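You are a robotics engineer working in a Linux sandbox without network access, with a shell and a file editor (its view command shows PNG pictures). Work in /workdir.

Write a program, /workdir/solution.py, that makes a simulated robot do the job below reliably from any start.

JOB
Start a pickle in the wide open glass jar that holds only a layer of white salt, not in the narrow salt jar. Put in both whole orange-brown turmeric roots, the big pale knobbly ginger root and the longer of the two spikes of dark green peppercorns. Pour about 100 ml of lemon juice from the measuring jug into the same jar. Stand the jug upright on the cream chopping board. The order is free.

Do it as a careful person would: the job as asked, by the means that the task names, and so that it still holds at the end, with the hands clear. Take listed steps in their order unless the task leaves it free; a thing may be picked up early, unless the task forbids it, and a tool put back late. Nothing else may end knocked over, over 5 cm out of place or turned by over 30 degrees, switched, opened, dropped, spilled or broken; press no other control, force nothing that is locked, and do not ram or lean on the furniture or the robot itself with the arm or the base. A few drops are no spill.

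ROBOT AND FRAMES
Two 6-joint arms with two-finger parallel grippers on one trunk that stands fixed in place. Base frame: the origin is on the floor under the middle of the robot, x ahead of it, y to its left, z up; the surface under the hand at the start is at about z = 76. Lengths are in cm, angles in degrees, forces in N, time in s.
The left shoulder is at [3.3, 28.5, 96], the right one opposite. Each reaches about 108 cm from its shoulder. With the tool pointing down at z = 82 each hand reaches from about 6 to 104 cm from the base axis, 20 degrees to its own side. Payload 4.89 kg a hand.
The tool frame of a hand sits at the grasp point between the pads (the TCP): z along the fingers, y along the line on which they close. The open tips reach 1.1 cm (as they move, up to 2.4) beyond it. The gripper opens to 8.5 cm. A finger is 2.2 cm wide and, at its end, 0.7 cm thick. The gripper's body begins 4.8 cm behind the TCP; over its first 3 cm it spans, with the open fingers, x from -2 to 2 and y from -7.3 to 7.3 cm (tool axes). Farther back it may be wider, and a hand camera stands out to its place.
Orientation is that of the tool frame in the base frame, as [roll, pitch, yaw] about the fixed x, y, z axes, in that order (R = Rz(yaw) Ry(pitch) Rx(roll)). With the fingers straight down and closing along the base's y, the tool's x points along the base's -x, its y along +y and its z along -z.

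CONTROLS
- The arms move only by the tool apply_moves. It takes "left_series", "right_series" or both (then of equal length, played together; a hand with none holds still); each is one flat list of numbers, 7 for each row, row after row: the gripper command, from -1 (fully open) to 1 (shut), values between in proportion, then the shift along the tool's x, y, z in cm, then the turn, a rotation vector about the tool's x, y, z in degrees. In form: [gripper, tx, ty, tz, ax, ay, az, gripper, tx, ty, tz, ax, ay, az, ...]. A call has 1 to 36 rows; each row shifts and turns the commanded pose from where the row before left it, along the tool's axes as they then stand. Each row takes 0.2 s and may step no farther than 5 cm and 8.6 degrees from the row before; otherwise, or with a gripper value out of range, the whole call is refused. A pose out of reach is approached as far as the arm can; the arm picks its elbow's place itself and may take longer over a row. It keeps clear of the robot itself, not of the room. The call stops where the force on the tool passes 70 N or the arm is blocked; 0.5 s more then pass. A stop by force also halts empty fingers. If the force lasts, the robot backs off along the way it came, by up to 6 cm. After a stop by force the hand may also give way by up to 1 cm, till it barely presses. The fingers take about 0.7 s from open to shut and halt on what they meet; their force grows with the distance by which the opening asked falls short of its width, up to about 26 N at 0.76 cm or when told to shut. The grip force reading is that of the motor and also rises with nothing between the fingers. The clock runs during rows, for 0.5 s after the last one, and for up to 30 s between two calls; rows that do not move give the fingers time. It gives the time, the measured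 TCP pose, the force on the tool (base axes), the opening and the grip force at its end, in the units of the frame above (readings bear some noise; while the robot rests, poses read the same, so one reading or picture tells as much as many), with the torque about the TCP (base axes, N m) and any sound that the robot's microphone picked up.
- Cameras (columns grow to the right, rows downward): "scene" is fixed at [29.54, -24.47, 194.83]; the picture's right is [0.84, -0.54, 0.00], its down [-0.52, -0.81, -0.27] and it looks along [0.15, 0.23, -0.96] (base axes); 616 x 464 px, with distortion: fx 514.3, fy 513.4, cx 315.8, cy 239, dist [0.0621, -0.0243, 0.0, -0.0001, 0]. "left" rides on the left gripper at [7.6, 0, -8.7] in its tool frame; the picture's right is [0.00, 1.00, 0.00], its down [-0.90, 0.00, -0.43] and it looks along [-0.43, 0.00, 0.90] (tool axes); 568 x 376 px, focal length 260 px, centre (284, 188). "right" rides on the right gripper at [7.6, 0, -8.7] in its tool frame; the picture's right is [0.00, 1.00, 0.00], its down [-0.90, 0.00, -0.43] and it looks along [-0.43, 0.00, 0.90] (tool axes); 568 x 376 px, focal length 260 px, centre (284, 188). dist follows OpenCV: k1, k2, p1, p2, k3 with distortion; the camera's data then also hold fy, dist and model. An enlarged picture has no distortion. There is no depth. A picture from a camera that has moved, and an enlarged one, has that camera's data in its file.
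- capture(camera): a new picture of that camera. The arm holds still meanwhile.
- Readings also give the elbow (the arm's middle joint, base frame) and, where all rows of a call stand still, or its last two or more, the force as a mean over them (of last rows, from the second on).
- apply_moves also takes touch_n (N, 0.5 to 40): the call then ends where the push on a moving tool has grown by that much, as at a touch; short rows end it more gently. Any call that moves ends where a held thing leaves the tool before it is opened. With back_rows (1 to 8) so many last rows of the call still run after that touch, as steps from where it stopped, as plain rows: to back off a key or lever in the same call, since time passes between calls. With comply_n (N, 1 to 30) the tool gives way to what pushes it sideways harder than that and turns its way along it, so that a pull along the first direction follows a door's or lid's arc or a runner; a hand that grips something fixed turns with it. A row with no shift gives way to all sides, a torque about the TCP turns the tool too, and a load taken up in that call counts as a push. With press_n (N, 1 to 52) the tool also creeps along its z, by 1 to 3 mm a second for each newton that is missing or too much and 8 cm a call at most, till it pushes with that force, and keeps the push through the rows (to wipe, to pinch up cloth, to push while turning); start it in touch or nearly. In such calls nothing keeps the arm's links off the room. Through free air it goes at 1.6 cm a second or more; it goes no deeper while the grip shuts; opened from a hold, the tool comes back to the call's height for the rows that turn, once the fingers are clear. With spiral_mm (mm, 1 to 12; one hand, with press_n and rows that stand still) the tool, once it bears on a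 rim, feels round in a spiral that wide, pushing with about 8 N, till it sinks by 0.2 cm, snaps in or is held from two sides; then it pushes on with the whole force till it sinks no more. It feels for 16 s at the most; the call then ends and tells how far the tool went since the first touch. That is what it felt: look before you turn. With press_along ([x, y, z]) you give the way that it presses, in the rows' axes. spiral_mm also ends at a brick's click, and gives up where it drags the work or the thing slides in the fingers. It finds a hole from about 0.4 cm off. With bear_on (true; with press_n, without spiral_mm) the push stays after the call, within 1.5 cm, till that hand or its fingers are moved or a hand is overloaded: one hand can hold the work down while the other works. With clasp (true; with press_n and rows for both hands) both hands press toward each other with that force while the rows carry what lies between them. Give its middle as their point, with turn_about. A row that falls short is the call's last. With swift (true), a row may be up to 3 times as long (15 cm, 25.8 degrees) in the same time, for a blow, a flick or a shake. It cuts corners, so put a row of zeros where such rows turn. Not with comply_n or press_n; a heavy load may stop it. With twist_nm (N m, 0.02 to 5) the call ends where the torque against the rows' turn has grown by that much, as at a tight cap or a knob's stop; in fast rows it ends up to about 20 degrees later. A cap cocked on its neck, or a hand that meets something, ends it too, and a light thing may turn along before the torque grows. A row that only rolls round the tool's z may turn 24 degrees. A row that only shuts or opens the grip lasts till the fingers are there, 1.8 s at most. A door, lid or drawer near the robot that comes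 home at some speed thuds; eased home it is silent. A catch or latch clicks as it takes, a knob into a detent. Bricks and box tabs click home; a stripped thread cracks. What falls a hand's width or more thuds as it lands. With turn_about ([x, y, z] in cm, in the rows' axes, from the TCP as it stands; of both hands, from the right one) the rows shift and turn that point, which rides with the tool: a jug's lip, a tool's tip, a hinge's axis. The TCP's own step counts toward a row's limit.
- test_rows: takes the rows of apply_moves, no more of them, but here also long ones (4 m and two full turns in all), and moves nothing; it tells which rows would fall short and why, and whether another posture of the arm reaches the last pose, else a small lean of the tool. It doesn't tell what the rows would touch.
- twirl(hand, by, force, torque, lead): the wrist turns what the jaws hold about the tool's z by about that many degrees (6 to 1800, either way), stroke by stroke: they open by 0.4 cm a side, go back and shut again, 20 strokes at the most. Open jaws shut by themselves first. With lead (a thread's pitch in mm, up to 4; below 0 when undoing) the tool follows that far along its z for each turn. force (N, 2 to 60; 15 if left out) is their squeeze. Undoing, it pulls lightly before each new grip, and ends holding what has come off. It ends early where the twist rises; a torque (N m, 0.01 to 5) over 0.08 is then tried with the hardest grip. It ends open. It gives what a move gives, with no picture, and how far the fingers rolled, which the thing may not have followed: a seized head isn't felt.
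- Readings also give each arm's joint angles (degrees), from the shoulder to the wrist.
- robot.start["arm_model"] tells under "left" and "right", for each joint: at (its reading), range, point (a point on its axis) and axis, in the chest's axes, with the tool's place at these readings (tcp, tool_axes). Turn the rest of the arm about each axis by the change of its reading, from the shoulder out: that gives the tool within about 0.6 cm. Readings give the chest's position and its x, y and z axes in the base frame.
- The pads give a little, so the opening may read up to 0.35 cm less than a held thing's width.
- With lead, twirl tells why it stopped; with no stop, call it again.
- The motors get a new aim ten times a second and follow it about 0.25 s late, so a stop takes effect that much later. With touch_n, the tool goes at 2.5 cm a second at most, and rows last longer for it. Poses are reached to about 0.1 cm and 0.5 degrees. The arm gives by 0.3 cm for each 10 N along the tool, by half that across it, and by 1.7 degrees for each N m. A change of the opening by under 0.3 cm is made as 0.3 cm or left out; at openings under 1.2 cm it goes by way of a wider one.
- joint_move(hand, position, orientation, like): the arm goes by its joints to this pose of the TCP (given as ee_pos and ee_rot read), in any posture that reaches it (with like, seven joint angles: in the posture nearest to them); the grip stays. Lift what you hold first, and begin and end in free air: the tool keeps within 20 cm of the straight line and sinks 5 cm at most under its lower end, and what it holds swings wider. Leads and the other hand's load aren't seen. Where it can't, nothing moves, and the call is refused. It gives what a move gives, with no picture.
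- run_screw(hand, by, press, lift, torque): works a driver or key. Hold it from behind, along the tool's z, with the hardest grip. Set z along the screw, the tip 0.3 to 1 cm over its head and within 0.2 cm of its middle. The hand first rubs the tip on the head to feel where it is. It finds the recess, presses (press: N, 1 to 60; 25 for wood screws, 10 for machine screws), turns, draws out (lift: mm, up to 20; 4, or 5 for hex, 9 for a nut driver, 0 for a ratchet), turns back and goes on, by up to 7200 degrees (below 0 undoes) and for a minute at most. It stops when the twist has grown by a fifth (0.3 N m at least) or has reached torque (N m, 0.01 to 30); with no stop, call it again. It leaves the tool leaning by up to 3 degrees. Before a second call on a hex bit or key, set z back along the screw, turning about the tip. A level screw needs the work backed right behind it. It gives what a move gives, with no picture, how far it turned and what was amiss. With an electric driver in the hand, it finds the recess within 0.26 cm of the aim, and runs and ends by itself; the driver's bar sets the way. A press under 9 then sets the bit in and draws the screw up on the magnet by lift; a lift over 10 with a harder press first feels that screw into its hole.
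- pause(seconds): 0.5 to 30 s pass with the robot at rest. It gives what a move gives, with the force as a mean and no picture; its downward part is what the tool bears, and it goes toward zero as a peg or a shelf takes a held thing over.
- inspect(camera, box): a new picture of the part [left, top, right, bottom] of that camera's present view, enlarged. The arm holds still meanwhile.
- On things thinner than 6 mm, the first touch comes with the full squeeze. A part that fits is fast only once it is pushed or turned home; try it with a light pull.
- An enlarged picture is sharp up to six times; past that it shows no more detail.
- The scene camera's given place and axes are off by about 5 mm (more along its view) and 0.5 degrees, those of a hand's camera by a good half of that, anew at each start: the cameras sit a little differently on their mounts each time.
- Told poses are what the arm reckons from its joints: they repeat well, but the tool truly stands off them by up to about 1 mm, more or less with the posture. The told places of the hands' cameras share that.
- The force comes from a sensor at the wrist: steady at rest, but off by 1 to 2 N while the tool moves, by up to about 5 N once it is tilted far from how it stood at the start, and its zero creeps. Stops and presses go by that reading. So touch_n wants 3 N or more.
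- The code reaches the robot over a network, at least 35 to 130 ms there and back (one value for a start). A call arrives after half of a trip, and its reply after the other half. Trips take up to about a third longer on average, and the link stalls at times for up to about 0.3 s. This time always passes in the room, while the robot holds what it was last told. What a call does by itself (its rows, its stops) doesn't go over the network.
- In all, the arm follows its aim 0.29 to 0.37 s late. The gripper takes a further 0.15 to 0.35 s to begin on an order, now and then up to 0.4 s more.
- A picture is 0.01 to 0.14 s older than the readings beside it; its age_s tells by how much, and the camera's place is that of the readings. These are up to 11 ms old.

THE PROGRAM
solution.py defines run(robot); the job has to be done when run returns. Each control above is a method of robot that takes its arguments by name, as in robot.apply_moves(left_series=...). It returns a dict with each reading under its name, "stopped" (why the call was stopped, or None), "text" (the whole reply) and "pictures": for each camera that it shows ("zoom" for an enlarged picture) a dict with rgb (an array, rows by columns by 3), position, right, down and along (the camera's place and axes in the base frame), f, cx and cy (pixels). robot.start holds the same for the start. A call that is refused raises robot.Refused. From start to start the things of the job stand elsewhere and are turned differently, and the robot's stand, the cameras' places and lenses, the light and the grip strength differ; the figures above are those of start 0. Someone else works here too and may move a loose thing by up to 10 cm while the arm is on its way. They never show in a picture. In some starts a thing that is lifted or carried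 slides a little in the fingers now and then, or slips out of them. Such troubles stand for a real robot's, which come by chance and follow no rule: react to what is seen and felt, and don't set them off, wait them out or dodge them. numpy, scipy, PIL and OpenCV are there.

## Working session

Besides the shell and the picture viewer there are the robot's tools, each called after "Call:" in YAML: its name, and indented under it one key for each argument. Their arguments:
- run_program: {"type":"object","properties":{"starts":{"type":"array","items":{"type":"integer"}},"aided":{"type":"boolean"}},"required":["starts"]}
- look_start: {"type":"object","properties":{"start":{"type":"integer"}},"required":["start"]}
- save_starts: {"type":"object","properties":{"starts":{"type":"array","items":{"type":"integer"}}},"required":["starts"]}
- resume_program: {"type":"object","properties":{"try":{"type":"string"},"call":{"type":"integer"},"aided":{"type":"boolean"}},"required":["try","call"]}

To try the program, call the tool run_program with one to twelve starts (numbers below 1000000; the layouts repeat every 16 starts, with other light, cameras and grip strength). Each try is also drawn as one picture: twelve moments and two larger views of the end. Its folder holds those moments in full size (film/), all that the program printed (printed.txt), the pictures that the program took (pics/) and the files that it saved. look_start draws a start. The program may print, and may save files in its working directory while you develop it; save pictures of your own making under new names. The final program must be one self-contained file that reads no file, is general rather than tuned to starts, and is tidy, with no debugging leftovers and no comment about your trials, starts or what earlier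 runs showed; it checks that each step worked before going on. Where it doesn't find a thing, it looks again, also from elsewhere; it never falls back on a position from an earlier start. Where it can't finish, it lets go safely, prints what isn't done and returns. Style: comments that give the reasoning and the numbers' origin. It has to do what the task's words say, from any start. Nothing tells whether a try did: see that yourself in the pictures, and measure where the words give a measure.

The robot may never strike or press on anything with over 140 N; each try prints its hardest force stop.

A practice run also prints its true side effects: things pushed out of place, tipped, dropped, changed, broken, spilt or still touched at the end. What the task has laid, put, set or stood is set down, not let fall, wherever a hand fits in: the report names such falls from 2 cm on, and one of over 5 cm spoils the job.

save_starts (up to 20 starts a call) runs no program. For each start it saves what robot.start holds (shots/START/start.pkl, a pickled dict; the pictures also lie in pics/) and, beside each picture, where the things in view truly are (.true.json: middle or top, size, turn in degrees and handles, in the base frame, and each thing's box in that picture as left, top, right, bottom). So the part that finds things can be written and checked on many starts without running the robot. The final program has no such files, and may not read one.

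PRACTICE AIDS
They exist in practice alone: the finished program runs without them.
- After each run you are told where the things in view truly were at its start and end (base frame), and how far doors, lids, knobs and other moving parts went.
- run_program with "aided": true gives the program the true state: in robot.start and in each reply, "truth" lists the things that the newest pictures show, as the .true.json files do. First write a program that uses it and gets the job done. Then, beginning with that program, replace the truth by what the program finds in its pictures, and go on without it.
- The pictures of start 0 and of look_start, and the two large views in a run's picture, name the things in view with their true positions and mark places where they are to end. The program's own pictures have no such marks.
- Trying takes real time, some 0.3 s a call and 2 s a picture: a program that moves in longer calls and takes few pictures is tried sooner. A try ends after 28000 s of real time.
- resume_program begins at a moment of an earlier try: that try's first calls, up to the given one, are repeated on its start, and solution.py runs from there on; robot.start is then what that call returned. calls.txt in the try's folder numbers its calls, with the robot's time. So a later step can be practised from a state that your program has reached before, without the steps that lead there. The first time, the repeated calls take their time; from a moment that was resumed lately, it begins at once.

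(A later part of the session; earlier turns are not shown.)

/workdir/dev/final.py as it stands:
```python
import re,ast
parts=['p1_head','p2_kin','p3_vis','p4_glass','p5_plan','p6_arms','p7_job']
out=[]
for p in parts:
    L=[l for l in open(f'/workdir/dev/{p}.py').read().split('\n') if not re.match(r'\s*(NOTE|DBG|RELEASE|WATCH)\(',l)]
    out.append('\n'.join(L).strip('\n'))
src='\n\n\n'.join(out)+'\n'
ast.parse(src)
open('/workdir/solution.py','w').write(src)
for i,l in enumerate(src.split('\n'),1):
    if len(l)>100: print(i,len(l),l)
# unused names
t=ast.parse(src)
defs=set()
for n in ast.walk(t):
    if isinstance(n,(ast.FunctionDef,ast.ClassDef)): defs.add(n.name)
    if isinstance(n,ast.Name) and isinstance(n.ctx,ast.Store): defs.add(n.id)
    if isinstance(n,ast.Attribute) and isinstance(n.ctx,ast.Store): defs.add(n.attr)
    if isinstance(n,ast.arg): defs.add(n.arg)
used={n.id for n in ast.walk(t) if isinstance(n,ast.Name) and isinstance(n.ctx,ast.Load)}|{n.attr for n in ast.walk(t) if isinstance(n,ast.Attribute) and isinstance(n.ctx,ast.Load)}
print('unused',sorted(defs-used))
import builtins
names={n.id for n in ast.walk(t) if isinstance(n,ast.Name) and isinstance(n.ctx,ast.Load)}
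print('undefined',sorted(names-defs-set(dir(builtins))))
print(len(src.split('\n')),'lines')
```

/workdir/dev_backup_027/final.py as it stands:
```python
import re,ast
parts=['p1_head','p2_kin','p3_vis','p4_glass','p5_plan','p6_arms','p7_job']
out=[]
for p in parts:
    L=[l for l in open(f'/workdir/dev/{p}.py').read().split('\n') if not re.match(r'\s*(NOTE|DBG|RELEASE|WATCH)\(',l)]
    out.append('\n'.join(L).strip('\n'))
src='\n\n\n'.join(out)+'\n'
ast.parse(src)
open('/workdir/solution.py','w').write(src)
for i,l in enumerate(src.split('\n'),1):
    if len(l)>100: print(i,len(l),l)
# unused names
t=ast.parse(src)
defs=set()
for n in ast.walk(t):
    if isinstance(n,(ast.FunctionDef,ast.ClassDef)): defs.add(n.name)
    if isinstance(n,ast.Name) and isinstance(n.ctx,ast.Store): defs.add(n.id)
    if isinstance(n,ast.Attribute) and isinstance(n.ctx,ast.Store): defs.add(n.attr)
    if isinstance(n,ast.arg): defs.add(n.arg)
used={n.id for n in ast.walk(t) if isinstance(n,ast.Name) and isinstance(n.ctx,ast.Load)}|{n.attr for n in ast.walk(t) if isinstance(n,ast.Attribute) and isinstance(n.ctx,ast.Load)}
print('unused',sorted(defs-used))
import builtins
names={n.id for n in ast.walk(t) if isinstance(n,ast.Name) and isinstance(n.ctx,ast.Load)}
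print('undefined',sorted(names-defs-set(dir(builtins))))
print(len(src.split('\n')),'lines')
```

```bash
cd /workdir; for s in 3 8 15; do echo == $s; grep -n -i "pour\|full\|jug\|heard\|!!" runs/059_start$s/log.txt | cut -c1-200 | head -50; done; uptime
```

```text
== 3
3:[42] survey [56.88 16.24] [67.62 -0.63 76.  ] 255.49 Board(centre=array([94.75, 14.25]), yaw=44) {'jar': [array([83.51, 27.83])], 'jug': [], 'turmeric': [array([ 48.92, -11.47]), array([78.15, -5.91
11:[115] survey [56.79 16.26] [67.88 -0.58 76.  ] 254.74 Board(centre=array([94.75, 14.25]), yaw=44) {'jar': [array([83.48, 27.81])], 'jug': [array([67.54,  0.49])], 'turmeric': [array([ 48.91, -11.47
13:[134] survey [56.77 16.25] [67.87 -0.59 76.  ] 254.57 Board(centre=array([94.75, 14.25]), yaw=44) {'jar': [array([83.51, 27.79])], 'jug': [array([67.53,  0.52])], 'turmeric': [array([ 48.92, -11.47
15:[153] survey [56.79 16.24] [67.87 -0.6  76.  ] 255.11 Board(centre=array([94.75, 14.25]), yaw=44) {'jar': [array([83.52, 27.78])], 'jug': [array([67.51,  0.5 ])], 'turmeric': [array([ 48.9 , -11.47
28:[241]   jug [67.79 -0.61 76.  ] 15.04 255.86
29:[243]   jug [67.79 -0.62 76.  ] 15.21 255.21
30:[243] jug 255.54 0.0
35:[294] poured -180 255.54 80.0 42.27 (array([-0.11, -4.69,  3.85]), array([-0.52,  1.46,  2.8 ]), 43)
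36:  !! play 316.1 set_jug_down stopped in row 18 (left hand): the force on the tool changed by as much as was asked; the commanded pose now l [ 0.01  0.14  1.78  0.39  0.1  -0.01] [-0.5, 0.7, -2.5] [
38:[325]   jug [67.59 -0.4  76.  ] 8.68 167.58
39:[328]   jug [67.59 -0.4  76.  ] 8.86 167.53
40:[328] jug 167.56 87.98
45:[366] poured -180 167.56 12.02 50.07 (array([-0.07, -4.67,  4.52]), array([-0.39,  1.45,  3.45]), 51)
46:  !! play 387.8 set_jug_down stopped in row 15 (left hand): the force on the tool changed by as much as was asked; the commanded pose now l [-0.01 -0.    2.12  0.4   0.04 -0.26] [-1.0, 0.8, -2.3] [
48:[397]   jug [67.42 -0.47 76.  ] 3.79 151.09
49:[400]   jug [67.41 -0.48 76.  ] 3.87 150.83
50:[400] jug 150.96 104.57
51:[401]   jug [67.42 -0.49 76.  ] 3.9 150.35
52:[403]   jug [67.41 -0.49 76.  ] 3.86 150.86
53:[403] jug 150.6 104.93
54:Trouble: no hand can take the jug where it has to go.
55:[418] survey [56.78 16.26] [67.39 -0.49 76.  ] 146.8 Board(centre=array([94.75, 14.25]), yaw=44) {'jar': [array([83.52, 27.78])], 'jug': [array([67.02,  0.57])], 'turmeric': [], 'spike': [array([91
56:[420]   jug [67.4 -0.5 76. ] 3.88 146.28
57:[422]   jug [67.41 -0.51 76.  ] 3.84 146.24
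58:[422] jug 146.26 109.28
59:Trouble: no hand can take the jug where it has to go.
60:[437] survey [56.82 16.25] [67.41 -0.51 76.  ] 146.28 Board(centre=array([94.75, 14.25]), yaw=44) {'jar': [array([83.47, 27.84])], 'jug': [array([67.03,  0.6 ])], 'turmeric': [], 'spike': [array([9
61:[439]   jug [67.39 -0.5  76.  ] 3.87 146.59
62:[440]   jug [67.4 -0.5 76. ] 3.77 146.1
63:[440] jug 146.35 109.19
64:Trouble: no hand can take the jug where it has to go.
65:[455] survey [56.78 16.27] [67.37 -0.49 76.  ] 146.01 Board(centre=array([94.75, 14.25]), yaw=44) {'jar': [array([83.49, 27.84])], 'jug': [array([67.03,  0.57])], 'turmeric': [], 'spike': [array([9
72:[503]   jug [67.38 -0.53 76.  ] 4.6 143.06
73:[504]   jug [67.39 -0.52 76.  ] 4.46 143.14
74:[504] jug 143.1 112.44
79:  !! play 541.7 set_jug_down stopped in row 24 (left hand): the force on the tool changed by as much as was asked; the commanded pose now l [-0.03 -0.02  0.99  0.04 -0.14  0.  ] [-0.6, 1.1, -2.0] [
81:[552]   jug [91.6  10.13 76.8 ] -45.72 141.38
82:[555]   jug [91.59 10.1  76.8 ] -45.64 143.6
83:[555] jug 142.49 113.04
84:Done; 113 ml of juice were poured.
== 8
3:[42] survey [57.08 22.53] [57.59 -1.58 76.  ] 321.61 Board(centre=array([96.25, 12.75]), yaw=43) {'jar': [array([84.98, 26.38])], 'jug': [], 'turmeric': [array([ 59.97, -20.45]), array([ 49.65, -19.
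11:[108] survey [56.84 22.5 ] [57.57 -1.62 76.  ] 321.09 Board(centre=array([96.25, 12.75]), yaw=43) {'jar': [array([84.98, 26.38])], 'jug': [array([58.84, -1.78])], 'turmeric': [array([ 59.97, -20.45
13:[127] survey [56.84 22.5 ] [57.57 -1.61 76.  ] 321.71 Board(centre=array([96.25, 12.75]), yaw=43) {'jar': [array([84.98, 26.38])], 'jug': [array([58.83, -1.78])], 'turmeric': [array([ 59.97, -20.45
15:[147] survey [56.86 22.48] [57.64 -1.63 76.  ] 319.7 Board(centre=array([96.25, 12.75]), yaw=43) {'jar': [array([85.01, 26.36])], 'jug': [array([58.83, -1.78])], 'turmeric': [array([ 59.97, -20.45]
28:[229]   jug [57.55 -1.64 76.  ] -105.94 318.26
29:[230]   jug [57.56 -1.63 76.  ] -105.96 318.58
30:[230] jug 318.42 0.0
35:[268] poured -180 318.42 80.0 35.74 (array([-0.04, -4.68,  3.72]), array([-0.07,  1.57,  2.83]), 35)
36:  !! play 285.0 set_jug_down stopped in row 23 (left hand): the force on the tool changed by as much as was asked; the commanded pose now l [-0.01  0.05  0.96 -0.04 -0.2   0.26] [-0.3, 0.1, -1.4] [
38:[294]   jug [57.64 -1.59 76.  ] -105.56 241.73
39:[296]   jug [57.65 -1.6  76.  ] -105.81 241.79
40:[296] jug 241.76 76.66
45:[327] poured -180 241.76 23.34 43.55 (array([ 0.04, -4.75,  3.59]), array([0.01, 1.49, 2.59]), 44)
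46:  !! play 343.4 set_jug_down stopped in row 22 (left hand): the force on the tool changed by as much as was asked; the commanded pose now l [-0.    0.02  1.01 -0.02 -0.1   0.11] [0.3, 0.3, -1.7] []
48:[353]   jug [57.68 -1.5  76.  ] -105.48 214.9
49:[354]   jug [57.69 -1.51 76.  ] -105.57 214.06
50:[354] jug 214.48 103.94
51:[355]   jug [57.68 -1.51 76.  ] -105.52 214.38
52:[357]   jug [57.69 -1.51 76.  ] -105.53 214.14
53:[357] jug 214.26 104.16
54:Trouble: no hand can take the jug where it has to go.
55:[372] survey [56.84 22.5 ] [57.69 -1.5  76.  ] 213.5 Board(centre=array([96.25, 12.75]), yaw=43) {'jar': [array([84.98, 26.38])], 'jug': [array([59.09, -1.71])], 'turmeric': [], 'spike': [array([90
56:[373]   jug [57.69 -1.5  76.  ] -105.4 213.08
57:[374]   jug [57.69 -1.5  76.  ] -105.31 212.77
58:[374] jug 212.93 105.49
59:Trouble: no hand can take the jug where it has to go.
60:[391] survey [56.82 22.52] [57.68 -1.5  76.  ] 213.86 Board(centre=array([96.25, 12.75]), yaw=43) {'jar': [array([85.  , 26.36])], 'jug': [array([59.09, -1.69])], 'turmeric': [], 'spike': [array([9
61:[394]   jug [57.67 -1.5  76.  ] -105.2 214.46
62:[395]   jug [57.67 -1.5  76.  ] -105.28 213.26
63:[395] jug 213.86 104.56
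64:Trouble: no hand can take the jug where it has to go.
65:[411] survey [56.85 22.49] [57.65 -1.49 76.  ] 212.83 Board(centre=array([96.25, 12.75]), yaw=43) {'jar': [array([84.98, 26.37])], 'jug': [array([59.09, -1.71])], 'turmeric': [], 'spike': [array([9
72:[456]   jug [57.72 -1.48 76.  ] -106.27 212.21
73:[458]   jug [57.72 -1.47 76.  ] -106.12 212.25
74:[458] jug 212.23 106.19
79:  !! play 489.4 set_jug_down stopped in row 23 (left hand): the force on the tool changed by as much as was asked; the commanded pose now l [ 0.03 -0.01  1.03  0.41  0.1  -0.11] [-0.4, 0.2, -1.0] [
81:[498]   jug [92.41 11.03 76.8 ] -22.68 210.55
82:[501]   jug [92.4  11.03 76.8 ] -22.59 211.22
83:[501] jug 210.88 107.54
84:Done; 108 ml of juice were poured.
== 15
3:[43] survey [67.91 13.04] [42.69  3.72 76.  ] 273.06 Board(centre=array([ 87.  , -17.75]), yaw=-1) {'jar': [array([28.38,  2.75]), array([88.74, -0.29]), array([ 23.32, -14.23]), array([ 89.69, -46.
11:[112] survey [67.94 13.23] [42.76  3.77 76.  ] 275.07 Board(centre=array([ 87.  , -17.75]), yaw=-1) {'jar': [array([28.38,  2.75]), array([66.49, 13.58]), array([88.74, -0.39]), array([ 23.32, -14.
13:[132] survey [67.91 13.22] [42.78  3.76 76.  ] 275.25 Board(centre=array([ 87.  , -17.75]), yaw=-1) {'jar': [array([28.38,  2.75]), array([66.49, 13.58]), array([88.76, -0.31]), array([ 23.32, -14.
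15:[154] survey [67.95 13.21] [42.75  3.76 76.  ] 274.16 Board(centre=array([ 87.  , -17.75]), yaw=-1) {'jar': [array([28.38,  2.75]), array([66.46, 13.48]), array([88.76, -0.33]), array([ 23.31, -14.
21:   188.3 ['heard: thud']
29:[236]   jug [42.7   3.75 76.  ] -158.88 274.84
30:[237]   jug [42.69  3.74 76.  ] -159.0 274.22
31:[237] jug 274.53 0.0
36:[274] poured -180 274.53 80.0 40.42 (array([-0.05, -4.8 ,  3.56]), array([-0.16,  1.51,  2.68]), 39)
37:  !! play 291.6 set_jug_down stopped in row 23 (left hand): the force on the tool changed by as much as was asked; the commanded pose now l [-0.07  0.01  1.02  0.13 -0.06  0.1 ] [0.1, -1.1, -1.9] [
39:[301]   jug [42.76  3.76 76.  ] -159.1 208.26
40:[302]   jug [42.74  3.75 76.  ] -158.74 208.68
41:[302] jug 208.47 66.06
46:[334] poured -180 208.47 33.94 46.47 (array([-0.01, -4.73,  3.63]), array([-0.15,  1.47,  2.86]), 45)
47:  !! play 351.1 set_jug_down stopped in row 22 (left hand): the force on the tool changed by as much as was asked; the commanded pose now l [ 0.02  0.03  1.16 -0.03  0.07  0.34] [-0.3, -0.8, -3.1] 
49:[360]   jug [42.93  3.73 76.  ] -159.2 185.32
50:[361]   jug [42.92  3.72 76.  ] -159.27 184.38
51:[361] jug 184.85 89.68
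56:[393] poured -180 184.85 10.32 48.52 (array([-0.01, -4.69,  3.53]), array([-0.03,  1.54,  2.74]), 48)
57:  !! play 408.7 set_jug_down stopped in row 24 (left hand): the force on the tool changed by as much as was asked; the commanded pose now l [-0.07 -0.05  1.   -0.39  0.18 -0.12] [-0.4, -0.1, -2.5] 
59:[418]   jug [42.98  3.7  76.  ] -159.48 178.3
60:[419]   jug [42.98  3.69 76.  ] -159.36 177.62
61:[419] jug 177.96 96.57
62:[421]   jug [42.97  3.7  76.  ] -159.41 177.86
63:[422]   jug [42.97  3.71 76.  ] -159.35 178.24
64:[422] jug 178.05 96.48
65:Trouble: no hand can take the jug where it has to go.
66:[439] survey [67.92 13.22] [43.06  3.74 76.  ] 181.93 Board(centre=array([ 87.  , -17.75]), yaw=-1) {'jar': [array([28.38,  2.75]), array([88.71, -0.3 ]), array([ 23.32, -14.23]), array([ 89.69, -4
67:[440]   jug [43.05  3.74 76.  ] -159.2 180.93
68:[442]   jug [43.05  3.74 76.  ] -159.44 180.87
69:[442] jug 180.9 93.63
70:Trouble: no hand can take the jug where it has to go.
71:[457] survey [67.92 13.21] [43.04  3.74 76.  ] 182.46 Board(centre=array([ 87.  , -17.75]), yaw=-1) {'jar': [array([28.38,  2.75]), array([88.73, -0.38]), array([ 23.31, -14.23]), array([ 89.69, -4
72:[458]   jug [43.05  3.73 76.  ] -159.82 182.51
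73:[459]   jug [43.05  3.74 76.  ] -159.86 182.32
74:[459] jug 182.41 92.11
75:Trouble: no hand can take the jug where it has to go.
76:[474] survey [67.92 13.23] [43.03  3.74 76.  ] 182.35 Board(centre=array([ 87.  , -17.75]), yaw=-1) {'jar': [array([28.38,  2.75]), array([88.75, -0.31]), array([ 23.32, -14.23]), array([ 89.69, -4
83:[526]   jug [43.01  3.69 76.  ] -158.74 185.91
84:[527]   jug [43.01  3.68 76.  ] -158.86 184.99
85:[527] jug 185.45 89.08
90:  !! play 558.3 set_jug_down stopped in row 23 (right hand): the force on the tool changed by as much as was asked; the commanded pose now  [ 0.08 -0.09  1.05  0.16 -0.25  0.2 ] [0.6, -0.7, -0.8] [
92:[568]   jug [ 83.12 -18.09  76.8 ] -56.01 176.36
93:[569]   jug [ 83.12 -18.09  76.8 ] -56.27 176.62
94:[569] jug 176.49 98.04
95:Done; 98 ml of juice were poured.
 04:49:54 up 13:19,  0 users,  load average: 0.22, 0.06, 0.02
```

```bash
cd /workdir && for d in runs/058_start*; do echo == $d; grep -i "pour\|left\|full" $d/log.txt | cut -c1-160 | head -12; done; sed -n '/def find_standing_jug/,/def bring_over_board/p' dev/p7_job.py | grep -n DBG
```

```text
== runs/058_start13
[21] align left [-0.17  0.26 -0.2 ] [array([59.93, 16.69,  5.04]), array([60.21, 17.33,  5.06])]
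[59] approach left 90.0 (array([-0.09,  0.12,  0.  ]), 0.6948883241780663, 305.31767123042613)
[90] poured -180 301.71 80.0 37.59 []
  !! play 109.9 set_jug_down stopped in row 16 (left hand): the force on the tool changed by as much as was asked; the commanded pose now l [ 0.03 -0.    2.2  -
[142] approach left 90.0 (array([-0.08,  0.  ,  0.  ]), 0.7213775395623259, 215.7509229077961)
[170] poured -180 211.26 9.54 46.23 []
  !! play 189.9 set_jug_down stopped in row 14 (left hand): the force on the tool changed by as much as was asked; the commanded pose now l [ 0.05  0.    2.34  
== runs/058_start15
[22] align left [ 0.2  -0.05 -0.73] [array([67.83, 13.13,  4.93]), array([67.95, 13.03,  4.93])]
[60] approach left 90.0 (array([0.  , 0.08, 0.  ]), 0.34064135976711896, 274.845161009836)
[90] poured -180 273.79 80.0 40.5 []
  !! play 112.5 set_jug_down stopped in row 16 (left hand): the force on the tool changed by as much as was asked; the commanded pose now l [ 0.    0.03  2.07  
== runs/058_start17
[22] align left [ 0.03 -0.15 -0.18] [array([71.43,  7.31,  5.04]), array([71.5 ,  7.01,  5.07])]
[60] approach left 90.0 (array([-0.13, -0.06,  0.  ]), 0.5725314478765711, 246.32293653836462)
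[95] poured -180 228.66 80.0 44.72 []
  !! play 116.3 set_jug_down stopped in row 23 (left hand): the force on the tool changed by as much as was asked; the commanded pose now l [-0.03  0.05  0.99 -
[132] approach left 90.0 (array([0.01, 0.03, 0.  ]), -0.2667818996453377, 173.1060558354416)
[164] poured -180 158.1 29.44 50.93 []
  !! play 185.3 set_jug_down stopped in row 22 (left hand): the force on the tool changed by as much as was asked; the commanded pose now l [-0.07  0.02  1.01 -
== runs/058_start18
[21] align left [-0.15 -0.14  0.22] [array([51.31,  7.9 ,  5.17]), array([51.46,  7.62,  5.14])]
[61] approach left 90.0 (array([-0.07, -0.06,  0.  ]), -0.8982261524204205, 289.7846273942453)
[92] poured -180 280.08 80.0 39.87 []
  !! play 112.5 set_jug_down stopped in row 21 (left hand): the force on the tool changed by as much as was asked; the commanded pose now l [ 0.08 -0.06  1.4   
== runs/058_start20
[45] align left [ 0.23 -0.1  -0.39] [array([71.97, 12.02,  5.01]), array([71.78, 11.84,  5.  ])]
[57] approach left 90.0 (array([0.09, 0.05, 0.  ]), 1.8336021702691596, 270.0231866983946)
[88] poured -180 267.7 80.0 41.1 []
  !! play 104.6 set_jug_down stopped in row 23 (left hand): the force on the tool changed by as much as was asked; the commanded pose now l [ 0.03 -0.05  1.06  
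[120] approach left 90.0 (array([0.09, 0.03, 0.  ]), 2.090585994546018, 197.8057906179751)
[146] poured -180 195.41 27.71 47.6 []
  !! play 166.2 set_jug_down stopped in row 24 (left hand): the force on the tool changed by as much as was asked; the commanded pose now l [-0.03 -0.11  1.05 -
== runs/058_start26
[21] align left [-0.07  0.15  0.31] [array([55.84,  9.46,  5.19]), array([55.77,  9.78,  5.16])]
[57] approach left 90.0 (array([-0.01, -0.1 ,  0.  ]), 1.0658907661151034, 299.2606618458583)
[92] poured -180 288.49 80.0 39.0 []
  !! play 113.0 set_jug_down stopped in row 23 (left hand): the force on the tool changed by as much as was asked; the commanded pose now l [-0.06 -0.01  1.03  
[128] approach left 90.0 (array([-0.  , -0.09,  0.  ]), 1.0199736141491655, 227.2284976575217)
[159] poured -180 216.17 27.68 45.8 []
  !! play 180.6 set_jug_down stopped in row 23 (left hand): the force on the tool changed by as much as was asked; the commanded pose now l [ 0.03 -0.03  0.96  
== runs/058_start3
[23] align left [-0.17  0.16  0.05] [array([56.65, 16.09,  5.13]), array([56.97, 16.41,  5.09])]
[63] approach left 90.0 (array([ 0.1 , -0.05,  0.  ]), 1.8869803094716815, 262.7302811347148)
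[100] poured -180 254.75 80.0 42.35 []
  !! play 122.1 set_jug_down stopped in row 13 (left hand): the force on the tool changed by as much as was asked; the commanded pose now l [ 0.03 -0.02  2.57  
== runs/058_start8
[22] align left [-0.09 -0.28 -0.18] [array([56.81, 22.79,  5.1 ]), array([56.92, 22.17,  5.02])]
[57] approach left 90.0 (array([ 0.06, -0.1 ,  0.  ]), 1.6481169004788967, 316.5695451996255)
[90] poured 30 319.2 80.0 35.65 []
  !! play 112.3 set_jug_down stopped in row 16 (left hand): the force on the tool changed by as much as was asked; the commanded pose now l [-0.03 -0.03  2.15  
8:            DBG(self,'  jug',self.jug.foot,bearing(self.jug.axes[:,0]),juice_volume(self.jug.level))
19:        DBG(self,'jug',left,self.poured)
27:        DBG(self,'approach',hand,hold[5],seen and (seen.foot-self.jug.foot,wrap(bearing(seen.axes[:,0])-bearing(self.jug.axes[:,0])),juice_volume(seen.level)))
43:        DBG(self,'clamp',self.arms.gap(self.hand),INHAND(self))
71:        DBG(self,'poured',spout,self.full-self.poured,amount,tilts[0],INHAND(self))
```

```bash
cd /workdir && python3 dev/final.py && cp solution.py dev/final_060.py && diff dev/final_058.py solution.py; awk 'length>100' solution.py | wc -l
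```

```text
unused ['_', 'run']
undefined ['Rotation', 'cv2', 'dataclass', 'least_squares', 'np', 'product', 'trouble']
1631 lines
1290a1291
>         self.still_lying = {}       # kind -> points of one that was found but not yet lifted
1323a1325
>             self.still_lying[kind] = solid.points
1352a1355
>         del self.still_lying[kind]
1400,1401c1403,1407
<         """The best (cost, standing jug) on the board to which there is a way, or None."""
<         for cost, stand in plan_stands(hand, hold, self.board, self.obstacles(jug=False))[:12]:
---
>         """The best (cost, standing jug) on a free part of the board with a way there, or None."""
>         stands = plan_stands(hand, hold, self.board, self.obstacles(jug=False))
>         for points in self.still_lying.values():
>             stands = [way for way in stands if apart(points, way[1].foot).min() > JUG_RADIUS]
>         for cost, stand in stands[:12]:
0
```

Call:
run_program:
  starts: [156,157,158,159,160,161,162,163,164,165,166,167]

```text
start 156: the program ran to its end; ended at 464 s after 214 calls; force stops 0; side effects: none; picture: runs/060_start156/film.png
truly, at the start (base frame, cm): turmeric root middle [27.4, 0.7, 76.8], turned -54.0 degrees; wide jar middle [60.1, 21.7, 83.6], turned 166.0 degrees; turmeric root middle [26.4, -9.9, 76.8], turned -150.0 degrees; ginger root middle [52.1, 2.2, 77.4], turned -164.0 degrees; green pepper spike middle [81.8, -4.7, 77.4], turned -2.0 degrees; measuring jug middle [45.0, 17.3, 81.8], turned -96.0 degrees; chopping board top [79.8, -7.8, 76.8], turned 88.0 degrees; orange lid middle [68.0, -39.0, 88.9], turned 90.0 degrees; green pepper spike middle [64.5, -2.2, 76.5], turned 90.0 degrees; small pickle jar middle [68.0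, -39.0, 82.9], turned 90.0 degrees
truly, at the end (base frame, cm): turmeric root middle [59.6, 21.2, 80.2], turned -72.0 degrees; wide jar middle [60.1, 21.7, 83.6], turned 166.0 degrees; ginger root middle [58.8, 22.1, 78.4], turned -114.0 degrees; measuring jug middle [77.7, -6.3, 82.6], turned 104.0 degrees; chopping board top [79.8, -7.8, 76.8], turned 88.0 degrees
truly, parts that move: lighter button slides from 0 (shut) to 4 (open) mm: -0 at the start, -0 to -0 on the way, -0 at the end
Trouble: the spike met the jar's rim.
Done; 96 ml of juice were poured.

start 157: the program ran to its end; ended at 432 s after 201 calls; force stops 0; side effects: none; picture: runs/060_start157/film.png
truly, at the start (base frame, cm): turmeric root middle [46.9, -12.5, 76.8], turned 93.0 degrees; wide jar middle [60.1, 17.0, 83.6], turned 90.0 degrees; turmeric root middle [32.5, -42.9, 76.8], turned 166.0 degrees; ginger root middle [62.2, -28.8, 77.4], turned 87.0 degrees; green pepper spike middle [79.8, -15.0, 77.4], turned 164.0 degrees; measuring jug middle [52.5, 0.2, 81.8], turned 108.0 degrees; chopping board top [79.8, -17.8, 76.8], turned 88.0 degrees; orange lid middle [68.0, -49.0, 88.9], turned 90.0 degrees
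truly, at the end (base frame, cm): turmeric root middle [57.6, 18.1, 78.6], turned -28.0 degrees; wide jar middle [60.1, 17.0, 83.6], turned 90.0 degrees; turmeric root middle [60.2, 17.4, 80.2], turned 103.0 degrees; ginger root middle [61.7, 17.1, 78.5], turned 83.0 degrees; green pepper spike middle [59.6, 20.3, 78.8], turned -149.0 degrees; measuring jug middle [73.2, -16.5, 82.6], turned 119.0 degrees; chopping board top [79.8, -17.8, 76.8], turned 88.0 degrees; orange lid middle [68.0, -49.0, 88.9], turned 90.0 degrees
truly, parts that move: lighter button slides from 0 (shut) to 4 (open) mm: -0 at the start, -0 to -0 on the way, -0 at the end
Done; 104 ml of juice were poured.

start 158: the program ran to its end; ended at 380 s after 187 calls; force stops 0; side effects: none; picture: runs/060_start158/film.png
truly, at the start (base frame, cm): turmeric root middle [41.6, -27.4, 76.8], turned 111.0 degrees; wide jar middle [60.0, 21.6, 83.6], turned 86.0 degrees; turmeric root middle [36.8, -15.3, 76.8], turned -156.0 degrees; ginger root middle [61.1, 4.1, 77.4], turned -55.0 degrees; green pepper spike middle [85.8, -12.3, 77.4], turned 68.0 degrees; measuring jug middle [39.7, 5.4, 81.8], turned 22.0 degrees; chopping board top [84.8, -12.8, 76.8], turned 88.0 degrees; orange lid middle [73.0, -44.0, 88.9], turned 90.0 degrees; small pickle jar middle [73.0, -44.0, 82.9], turned 90.0 degrees
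truly, at the end (base frame, cm): wide jar middle [60.0, 21.6, 83.6], turned 86.0 degrees; ginger root middle [59.2, 23.3, 80.5], turned -161.0 degrees; measuring jug middle [78.1, -11.4, 82.6], turned 120.0 degrees; chopping board top [84.8, -12.8, 76.8], turned 88.0 degrees
truly, parts that move: lighter button slides from 0 (shut) to 4 (open) mm: -0 at the start, -0 to -0 on the way, -0 at the end
Done; 101 ml of juice were poured.

start 159: the program ran to its end; ended at 401 s after 192 calls; force stops 0; side effects: none; picture: runs/060_start159/film.png
truly, at the start (base frame, cm): turmeric root middle [31.6, -10.9, 76.8], turned 129.0 degrees; wide jar middle [67.8, 13.1, 83.6], turned -15.0 degrees; turmeric root middle [44.2, -23.8, 76.8], turned -101.0 degrees; ginger root middle [76.8, -36.6, 77.4], turned -4.0 degrees; green pepper spike middle [80.3, -15.4, 77.4], turned 84.0 degrees; measuring jug middle [43.7, 4.2, 81.8], turned 20.0 degrees; chopping board top [84.8, -17.7, 76.8], turned 88.0 degrees; orange lid middle [73.0, -49.0, 88.9], turned 90.0 degrees
truly, at the end (base frame, cm): turmeric root middle [68.3, 16.4, 79.3], turned 72.0 degrees; wide jar middle [67.8, 13.2, 83.6], turned -15.0 degrees; turmeric root middle [67.1, 18.1, 78.8], turned -150.0 degrees; ginger root middle [69.0, 12.2, 78.4], turned 40.0 degrees; measuring jug middle [77.7, -16.5, 82.6], turned 134.0 degrees
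truly, parts that move: lighter button slides from 0 (shut) to 4 (open) mm: -0 at the start, -0 to -0 on the way, -0 at the end
Done; 105 ml of juice were poured.

start 160: the program ran to its end; ended at 400 s after 184 calls; force stops 0; side effects: none; picture: runs/060_start160/film.png
truly, at the start (base frame, cm): turmeric root middle [25.2, -8.9, 76.8], turned 32.0 degrees; wide jar middle [61.4, 14.3, 83.6], turned 82.0 degrees; turmeric root middle [59.3, -24.4, 76.8], turned -99.0 degrees; ginger root middle [50.5, -33.6, 77.4], turned 96.0 degrees; green pepper spike middle [76.7, -8.7, 77.4], turned -60.0 degrees; measuring jug middle [39.8, -5.8, 81.8], turned -101.0 degrees; chopping board top [79.8, -12.8, 76.8], turned 88.0 degrees; orange lid middle [68.0, -44.0, 88.9], turned 90.0 degrees
truly, at the end (base frame, cm): turmeric root middle [61.2, 15.6, 80.5], turned 134.0 degrees; wide jar middle [61.4, 14.3, 83.6], turned 82.0 degrees; turmeric root middle [59.6, 17.1, 77.8], turned -57.0 degrees; ginger root middle [62.4, 14.2, 78.4], turned 74.0 degrees; green pepper spike middle [62.1, 15.8, 80.1], turned -79.0 degrees; measuring jug middle [77.6, -11.7, 82.6], turned 119.0 degrees; chopping board top [79.8, -12.8, 76.8], turned 88.0 degrees
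truly, parts that move: lighter button slides from 0 (shut) to 4 (open) mm: -0 at the start, -0 to -0 on the way, -0 at the end
Done; 98 ml of juice were poured.

start 161: the program ran to its end; ended at 608 s after 296 calls; force stops 0; side effects: none; picture: runs/060_start161/film.png
truly, at the start (base frame, cm): turmeric root middle [52.6, -17.7, 76.8], turned 98.0 degrees; wide jar middle [71.6, 7.2, 83.6], turned 53.0 degrees; turmeric root middle [68.4, -43.5, 76.8], turned -102.0 degrees; ginger root middle [62.2, -20.5, 77.4], turned -76.0 degrees; green pepper spike middle [93.6, -24.3, 77.4], turned -156.0 degrees; measuring jug middle [46.2, -3.1, 81.8], turned 163.0 degrees; chopping board top [89.8, -22.8, 76.8], turned 88.0 degrees; orange lid middle [78.0, -54.0, 88.9], turned 90.0 degrees
truly, at the end (base frame, cm): turmeric root middle [75.1, 7.5, 79.0], turned 52.0 degrees; wide jar middle [71.6, 7.2, 83.6], turned 53.0 degrees; ginger root middle [71.0, 7.0, 78.5], turned -56.0 degrees; measuring jug middle [90.5, -24.9, 82.6], turned 148.0 degrees; chopping board top [89.8, -22.8, 76.8], turned 88.0 degrees
truly, parts that move: lighter button slides from 0 (shut) to 4 (open) mm: -0 at the start, -0 to -0 on the way, -0 at the end
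Trouble: the fingers are not flat on the jug's handle and wall.
Trouble: the fingers are not flat on the jug's handle and wall.
Done; 110 ml of juice were poured.

start 162: the program ran to its end; ended at 395 s after 191 calls; force stops 0; side effects: none; picture: runs/060_start162/film.png
truly, at the start (base frame, cm): turmeric root middle [32.9, -14.4, 76.8], turned -26.0 degrees; wide jar middle [51.4, 7.7, 83.6], turned -140.0 degrees; turmeric root middle [52.9, -22.8, 76.8], turned 74.0 degrees; ginger root middle [53.6, -33.8, 77.4], turned 111.0 degrees; green pepper spike middle [85.3, -17.1, 77.4], turned -29.0 degrees; measuring jug middle [32.8, 0.2, 81.8], turned 0.0 degrees; chopping board top [79.8, -12.7, 76.8], turned 88.0 degrees; orange lid middle [68.0, -44.0, 88.9], turned 90.0 degrees; small pickle jar middle [68.0, -44.0, 82.9], turned 90.0 degrees; green pepper spike middle [64.5, -7.1, 76.5], turned 90.0 degrees
truly, at the end (base frame, cm): turmeric root middle [51.7, 7.3, 79.9], turned -35.0 degrees; wide jar middle [51.4, 7.7, 83.6], turned -140.0 degrees; turmeric root middle [51.1, 11.1, 78.2], turned -134.0 degrees; ginger root middle [50.9, 8.2, 78.5], turned -146.0 degrees; measuring jug middle [79.5, -13.0, 82.6], turned 0.0 degrees; chopping board top [79.8, -12.7, 76.8], turned 88.0 degrees
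Done; 98 ml of juice were poured.

start 163: the program ran to its end; ended at 482 s after 217 calls; force stops 0; side effects: none; picture: runs/060_start163/film.png
truly, at the start (base frame, cm): turmeric root middle [77.9, -6.7, 76.8], turned 139.0 degrees; wide jar middle [56.7, 16.3, 83.6], turned -74.0 degrees; turmeric root middle [48.9, -12.7, 76.8], turned 3.0 degrees; ginger root middle [83.9, -21.2, 77.4], turned -133.0 degrees; green pepper spike middle [91.1, 14.8, 77.4], turned 95.0 degrees; measuring jug middle [66.6, -0.8, 81.8], turned -166.0 degrees; chopping board top [93.8, 12.1, 76.8], turned 133.0 degrees
truly, at the end (base frame, cm): turmeric root middle [58.1, 18.0, 80.5], turned 92.0 degrees; wide jar middle [56.7, 16.3, 83.6], turned -75.0 degrees; turmeric root middle [54.0, 17.9, 78.0], turned 45.0 degrees; ginger root middle [58.0, 15.5, 78.4], turned 50.0 degrees; green pepper spike middle [58.2, 19.4, 79.0], turned -17.0 degrees; measuring jug middle [91.2, 11.4, 82.6], turned 149.0 degrees; chopping board top [93.8, 12.1, 76.8], turned 133.0 degrees
truly, parts that move: lighter button slides from 0 (shut) to 4 (open) mm: -0 at the start, -0 to -0 on the way, -0 at the end
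Done; 98 ml of juice were poured.

start 164: the program ran to its end; ended at 449 s after 203 calls; force stops 0; side effects: none; picture: runs/060_start164/film.png
truly, at the start (base frame, cm): turmeric root middle [62.5, -13.2, 76.8], turned -36.0 degrees; wide jar middle [71.9, 11.9, 83.6], turned -177.0 degrees; turmeric root middle [41.8, -37.9, 76.8], turned 24.0 degrees; ginger root middle [70.4, -23.0, 77.4], turned -10.0 degrees; green pepper spike middle [83.0, -17.9, 77.4], turned -176.0 degrees; measuring jug middle [54.0, -0.9, 81.8], turned -30.0 degrees; chopping board top [89.8, -17.8, 76.8], turned 88.0 degrees
truly, at the end (base frame, cm): turmeric root middle [74.1, 15.2, 78.1], turned 102.0 degrees; wide jar middle [71.9, 11.9, 83.6], turned -177.0 degrees; turmeric root middle [71.8, 8.5, 78.1], turned -23.0 degrees; ginger root middle [71.6, 10.9, 78.1], turned 166.0 degrees; green pepper spike middle [71.5, 14.8, 82.6], turned -52.0 degrees; measuring jug middle [86.7, -16.9, 82.6], turned 151.0 degrees; chopping board top [89.9, -17.7, 76.8], turned 88.0 degrees
truly, parts that move: lighter button slides from 0 (shut) to 4 (open) mm: -0 at the start, -0 to -0 on the way, -0 at the end
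Done; 110 ml of juice were poured.

start 165: the program ran to its end; ended at 392 s after 184 calls; force stops 0; side effects: none; picture: runs/060_start165/film.png
truly, at the start (base frame, cm): turmeric root middle [45.2, -0.3, 76.8], turned -64.0 degrees; wide jar middle [67.2, 20.9, 83.6], turned -88.0 degrees; turmeric root middle [59.2, -19.8, 76.8], turned -47.0 degrees; ginger root middle [56.5, -2.6, 77.4], turned 44.0 degrees; green pepper spike middle [89.7, -10.4, 77.4], turned 122.0 degrees; measuring jug middle [42.7, 12.9, 81.8], turned -110.0 degrees; chopping board top [84.8, -7.8, 76.8], turned 88.0 degrees
truly, at the end (base frame, cm): wide jar middle [67.2, 20.9, 83.6], turned -88.0 degrees; ginger root middle [66.9, 20.7, 78.5], turned -68.0 degrees; green pepper spike middle [65.4, 22.2, 79.2], turned 45.0 degrees; measuring jug middle [81.1, -6.4, 82.6], turned 113.0 degrees; chopping board top [84.8, -7.8, 76.8], turned 88.0 degrees
truly, parts that move: lighter button slides from 0 (shut) to 4 (open) mm: -0 at the start, -0 to -0 on the way, -0 at the end
Done; 107 ml of juice were poured.

start 166: the program ran to its end; ended at 394 s after 183 calls; force stops 0; side effects: none; picture: runs/060_start166/film.png
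truly, at the start (base frame, cm): turmeric root middle [35.8, -26.3, 76.8], turned -168.0 degrees; wide jar middle [65.2, 22.4, 83.6], turned -35.0 degrees; turmeric root middle [32.2, -12.4, 76.8], turned 9.0 degrees; ginger root middle [58.5, -23.2, 77.4], turned 16.0 degrees; green pepper spike middle [76.5, -10.8, 77.4], turned -104.0 degrees; measuring jug middle [33.8, 5.5, 81.8], turned 107.0 degrees; chopping board top [79.8, -12.8, 76.8], turned 88.0 degrees; orange lid middle [68.0, -44.0, 88.9], turned 90.0 degrees
truly, at the end (base frame, cm): turmeric root middle [63.6, 23.4, 80.0], turned 165.0 degrees; wide jar middle [65.2, 22.4, 83.6], turned -35.0 degrees; turmeric root middle [63.7, 25.3, 79.0], turned 80.0 degrees; ginger root middle [64.7, 22.9, 78.5], turned -129.0 degrees; measuring jug middle [77.4, -11.7, 82.6], turned 119.0 degrees; chopping board top [79.8, -12.8, 76.8], turned 88.0 degrees
truly, parts that move: lighter button slides from 0 (shut) to 4 (open) mm: -0 at the start, -0 to -0 on the way, -0 at the end
Done; 109 ml of juice were poured.

start 167: the program ran to its end; ended at 336 s after 157 calls; force stops 0; side effects: none; picture: runs/060_start167/film.png
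truly, at the start (base frame, cm): turmeric root middle [38.4, 8.2, 76.8], turned 31.0 degrees; wide jar middle [60.1, 22.0, 83.6], turned 90.0 degrees; turmeric root middle [28.5, 2.0, 76.8], turned -134.0 degrees; ginger root middle [52.5, -25.2, 77.4], turned 63.0 degrees; green pepper spike middle [71.6, -8.4, 77.4], turned 165.0 degrees; measuring jug middle [50.0, 2.2, 81.8], turned -95.0 degrees; chopping board top [79.8, -12.8, 76.8], turned 88.0 degrees; orange lid middle [68.0, -44.0, 88.9], turned 90.0 degrees; small pickle jar middle [68.0, -44.0, 82.9], turned 90.0 degrees; green pepper spike middle [64.5, -7.2, 76.5], turned 90.0 degrees; salt jar middle [84.4, -40.1, 82.1], turned 90.0 degrees
truly, at the end (base frame, cm): wide jar middle [60.1, 22.0, 83.6], turned 90.0 degrees; turmeric root middle [61.9, 22.4, 80.3], turned 162.0 degrees; ginger root middle [60.0, 23.1, 78.4], turned 174.0 degrees; measuring jug middle [78.8, -11.2, 82.6], turned 120.0 degrees; chopping board top [79.8, -12.8, 76.8], turned 88.0 degrees
truly, parts that move: lighter button slides from 0 (shut) to 4 (open) mm: -0 at the start, -0 to -0 on the way, -0 at the end
Done; 103 ml of juice were poured.
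```

```bash
cd /workdir && cat dev/jars.py && python3 dev/jars.py runs/060_start15[6-9] runs/060_start16[01] && cp dev/m1.png dev/mA.png && python3 dev/jars.py runs/060_start16[2-7] && cp dev/m1.png dev/mB.png
```

```text
import sys,glob,json,cv2,numpy as np
sys.path.insert(0,'/workdir'); import solution as S
# last view of the jar with an empty hand before the jug is taken
ims=[]
for d in sys.argv[1:]:
    fs=sorted(f for f in glob.glob(d+'/pics/*_zoom.png'))
    best=None
    for f in fs:
        c=json.load(open(f[:-3]+'json'))
        if c['position'][2]>112.6 and c['position'][2]<113.6: best=f
    im=cv2.imread(best); h,w=im.shape[:2]; im=im[:, (w-h)//2:(w+h)//2]; im=cv2.resize(im,(400,400),interpolation=cv2.INTER_AREA)
    cv2.putText(im,d[-7:]+' '+best.split('/')[-1][:3],(4,16),0,0.55,(0,255,255),2); ims.append(im)
while len(ims)%4: ims.append(np.zeros_like(ims[0]))
cv2.imwrite('/workdir/dev/m1.png',np.vstack([np.hstack(ims[i:i+4]) for i in range(0,len(ims),4)]))
```

View /workdir/dev/mA.png

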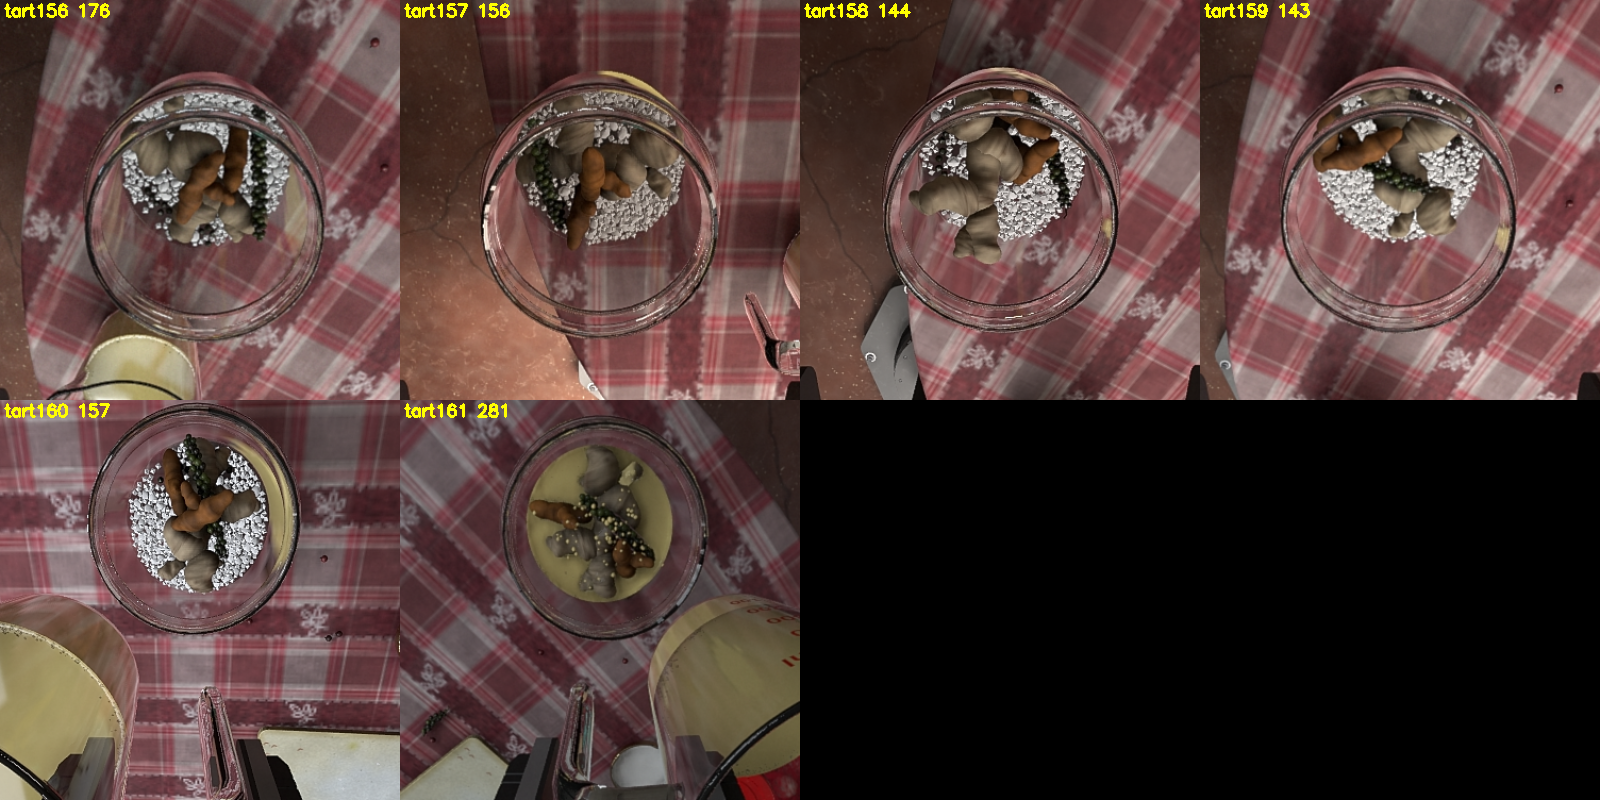

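View /workdir/dev/mB.png

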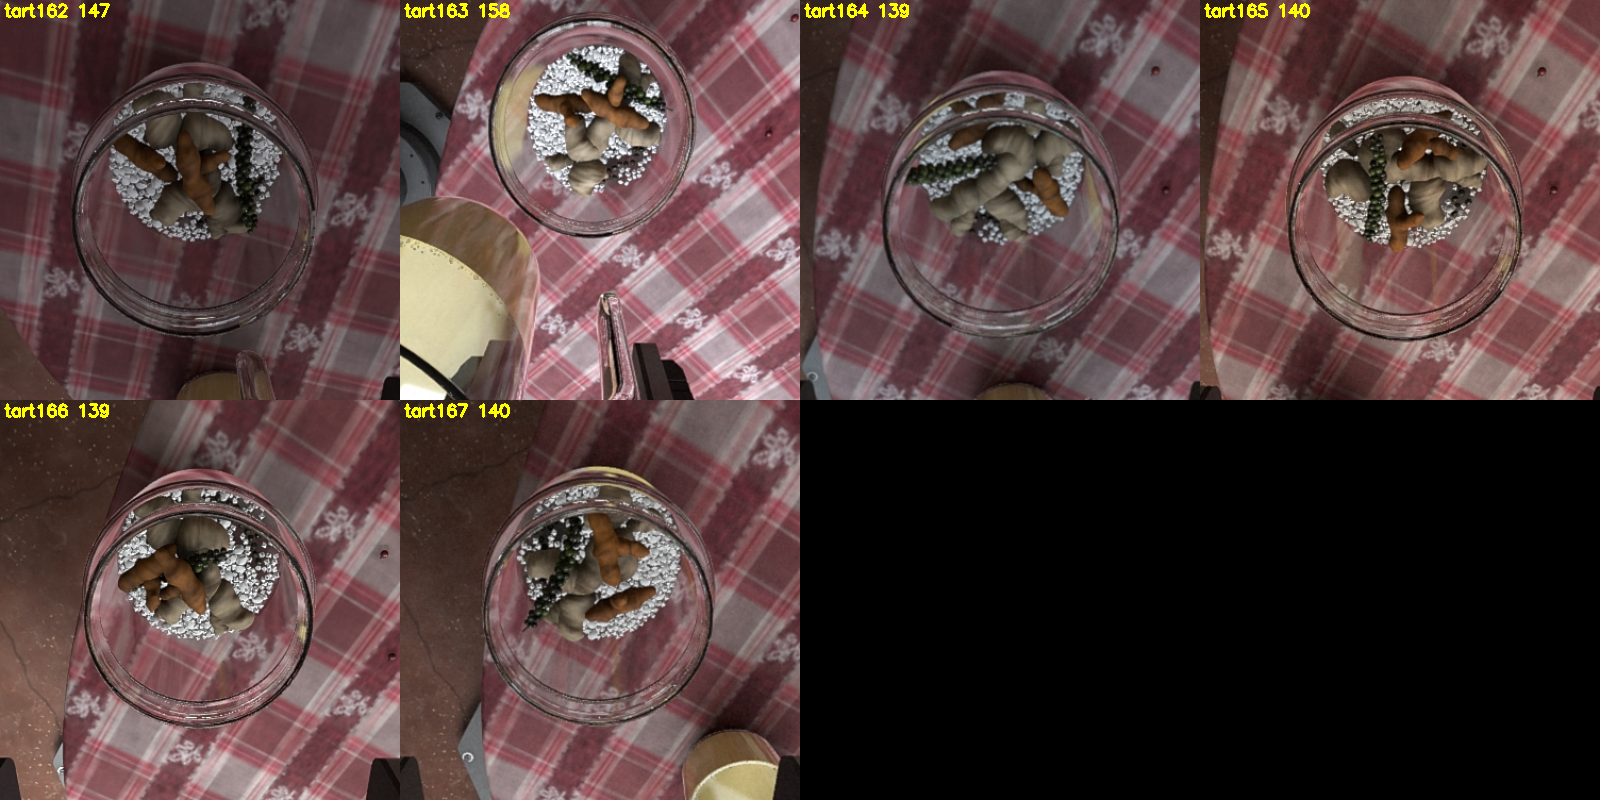

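```bash
cd /workdir && cat dev/pm.py; ls runs/060_start158/pics/*.png | tr '\n' ' ' | sed 's#runs/060_start158/pics/##g'; echo; ls runs/060_start156/pics/*.png | tr '\n' ' ' | sed 's#runs/060_start156/pics/##g'; echo; grep -n -i "stopped\|heard" runs/060_start156/calls.txt | cut -c1-220 | head -20; head -5 runs/060_start156/calls.txt | cut -c1-200
```

```text
import sys,glob,cv2,numpy as np
d=sys.argv[1]; ids=sys.argv[2].split(','); cols=int(sys.argv[3]) if len(sys.argv)>3 else 4
ims=[]
for i in ids:
    f=glob.glob(f'{d}/pics/{int(i):03d}_*.png')[0]; im=cv2.imread(f); w=1600//cols; im=cv2.resize(im,(w,int(w*376/568)),interpolation=cv2.INTER_AREA)
    cv2.putText(im,f.split('/')[-1][:-4],(4,16),0,0.55,(0,255,255),2); ims.append(im)
while len(ims)%cols: ims.append(np.zeros_like(ims[0]))
cv2.imwrite('/workdir/dev/m.png',np.vstack([np.hstack(ims[i:i+cols]) for i in range(0,len(ims),cols)]))
000_left.png 000_right.png 000_scene.png 004_scene.png 008_zoom.png 011_zoom.png 015_zoom.png 021_zoom.png 025_zoom.png 028_scene.png 031_left.png 035_zoom.png 038_left.png 042_left.png 052_zoom.png 062_zoom.png 068_right.png 071_right.png 082_zoom.png 092_zoom.png 095_right.png 100_left.png 110_zoom.png 119_zoom.png 122_left.png 126_left.png 135_zoom.png 144_zoom.png 147_zoom.png 150_zoom.png 153_left.png 161_zoom.png 170_left.png 180_zoom.png 183_zoom.png 186_left.png 194_zoom.png 202_left.png 212_zoom.png 214_zoom.png 216_zoom.png 218_zoom.png 220_left.png 
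000_left.png 000_right.png 000_scene.png 004_scene.png 008_zoom.png 011_zoom.png 015_zoom.png 021_zoom.png 025_zoom.png 028_zoom.png 032_right.png 038_left.png 048_zoom.png 059_zoom.png 063_left.png 069_right.png 079_zoom.png 092_scene.png 095_zoom.png 099_zoom.png 102_left.png 107_right.png 117_zoom.png 126_zoom.png 129_right.png 134_left.png 143_zoom.png 152_zoom.png 155_left.png 159_left.png 168_zoom.png 176_zoom.png 180_zoom.png 182_zoom.png 185_left.png 193_zoom.png 203_left.png 213_zoom.png 215_zoom.png 218_left.png 226_zoom.png 234_left.png 244_zoom.png 246_zoom.png 248_zoom.png 250_zoom.png 252_left.png 
1 2.4 s apply_moves
2 5.5 s apply_moves
3 5.6 s capture
4 10.2 s apply_moves
5 11.3 s pause
```

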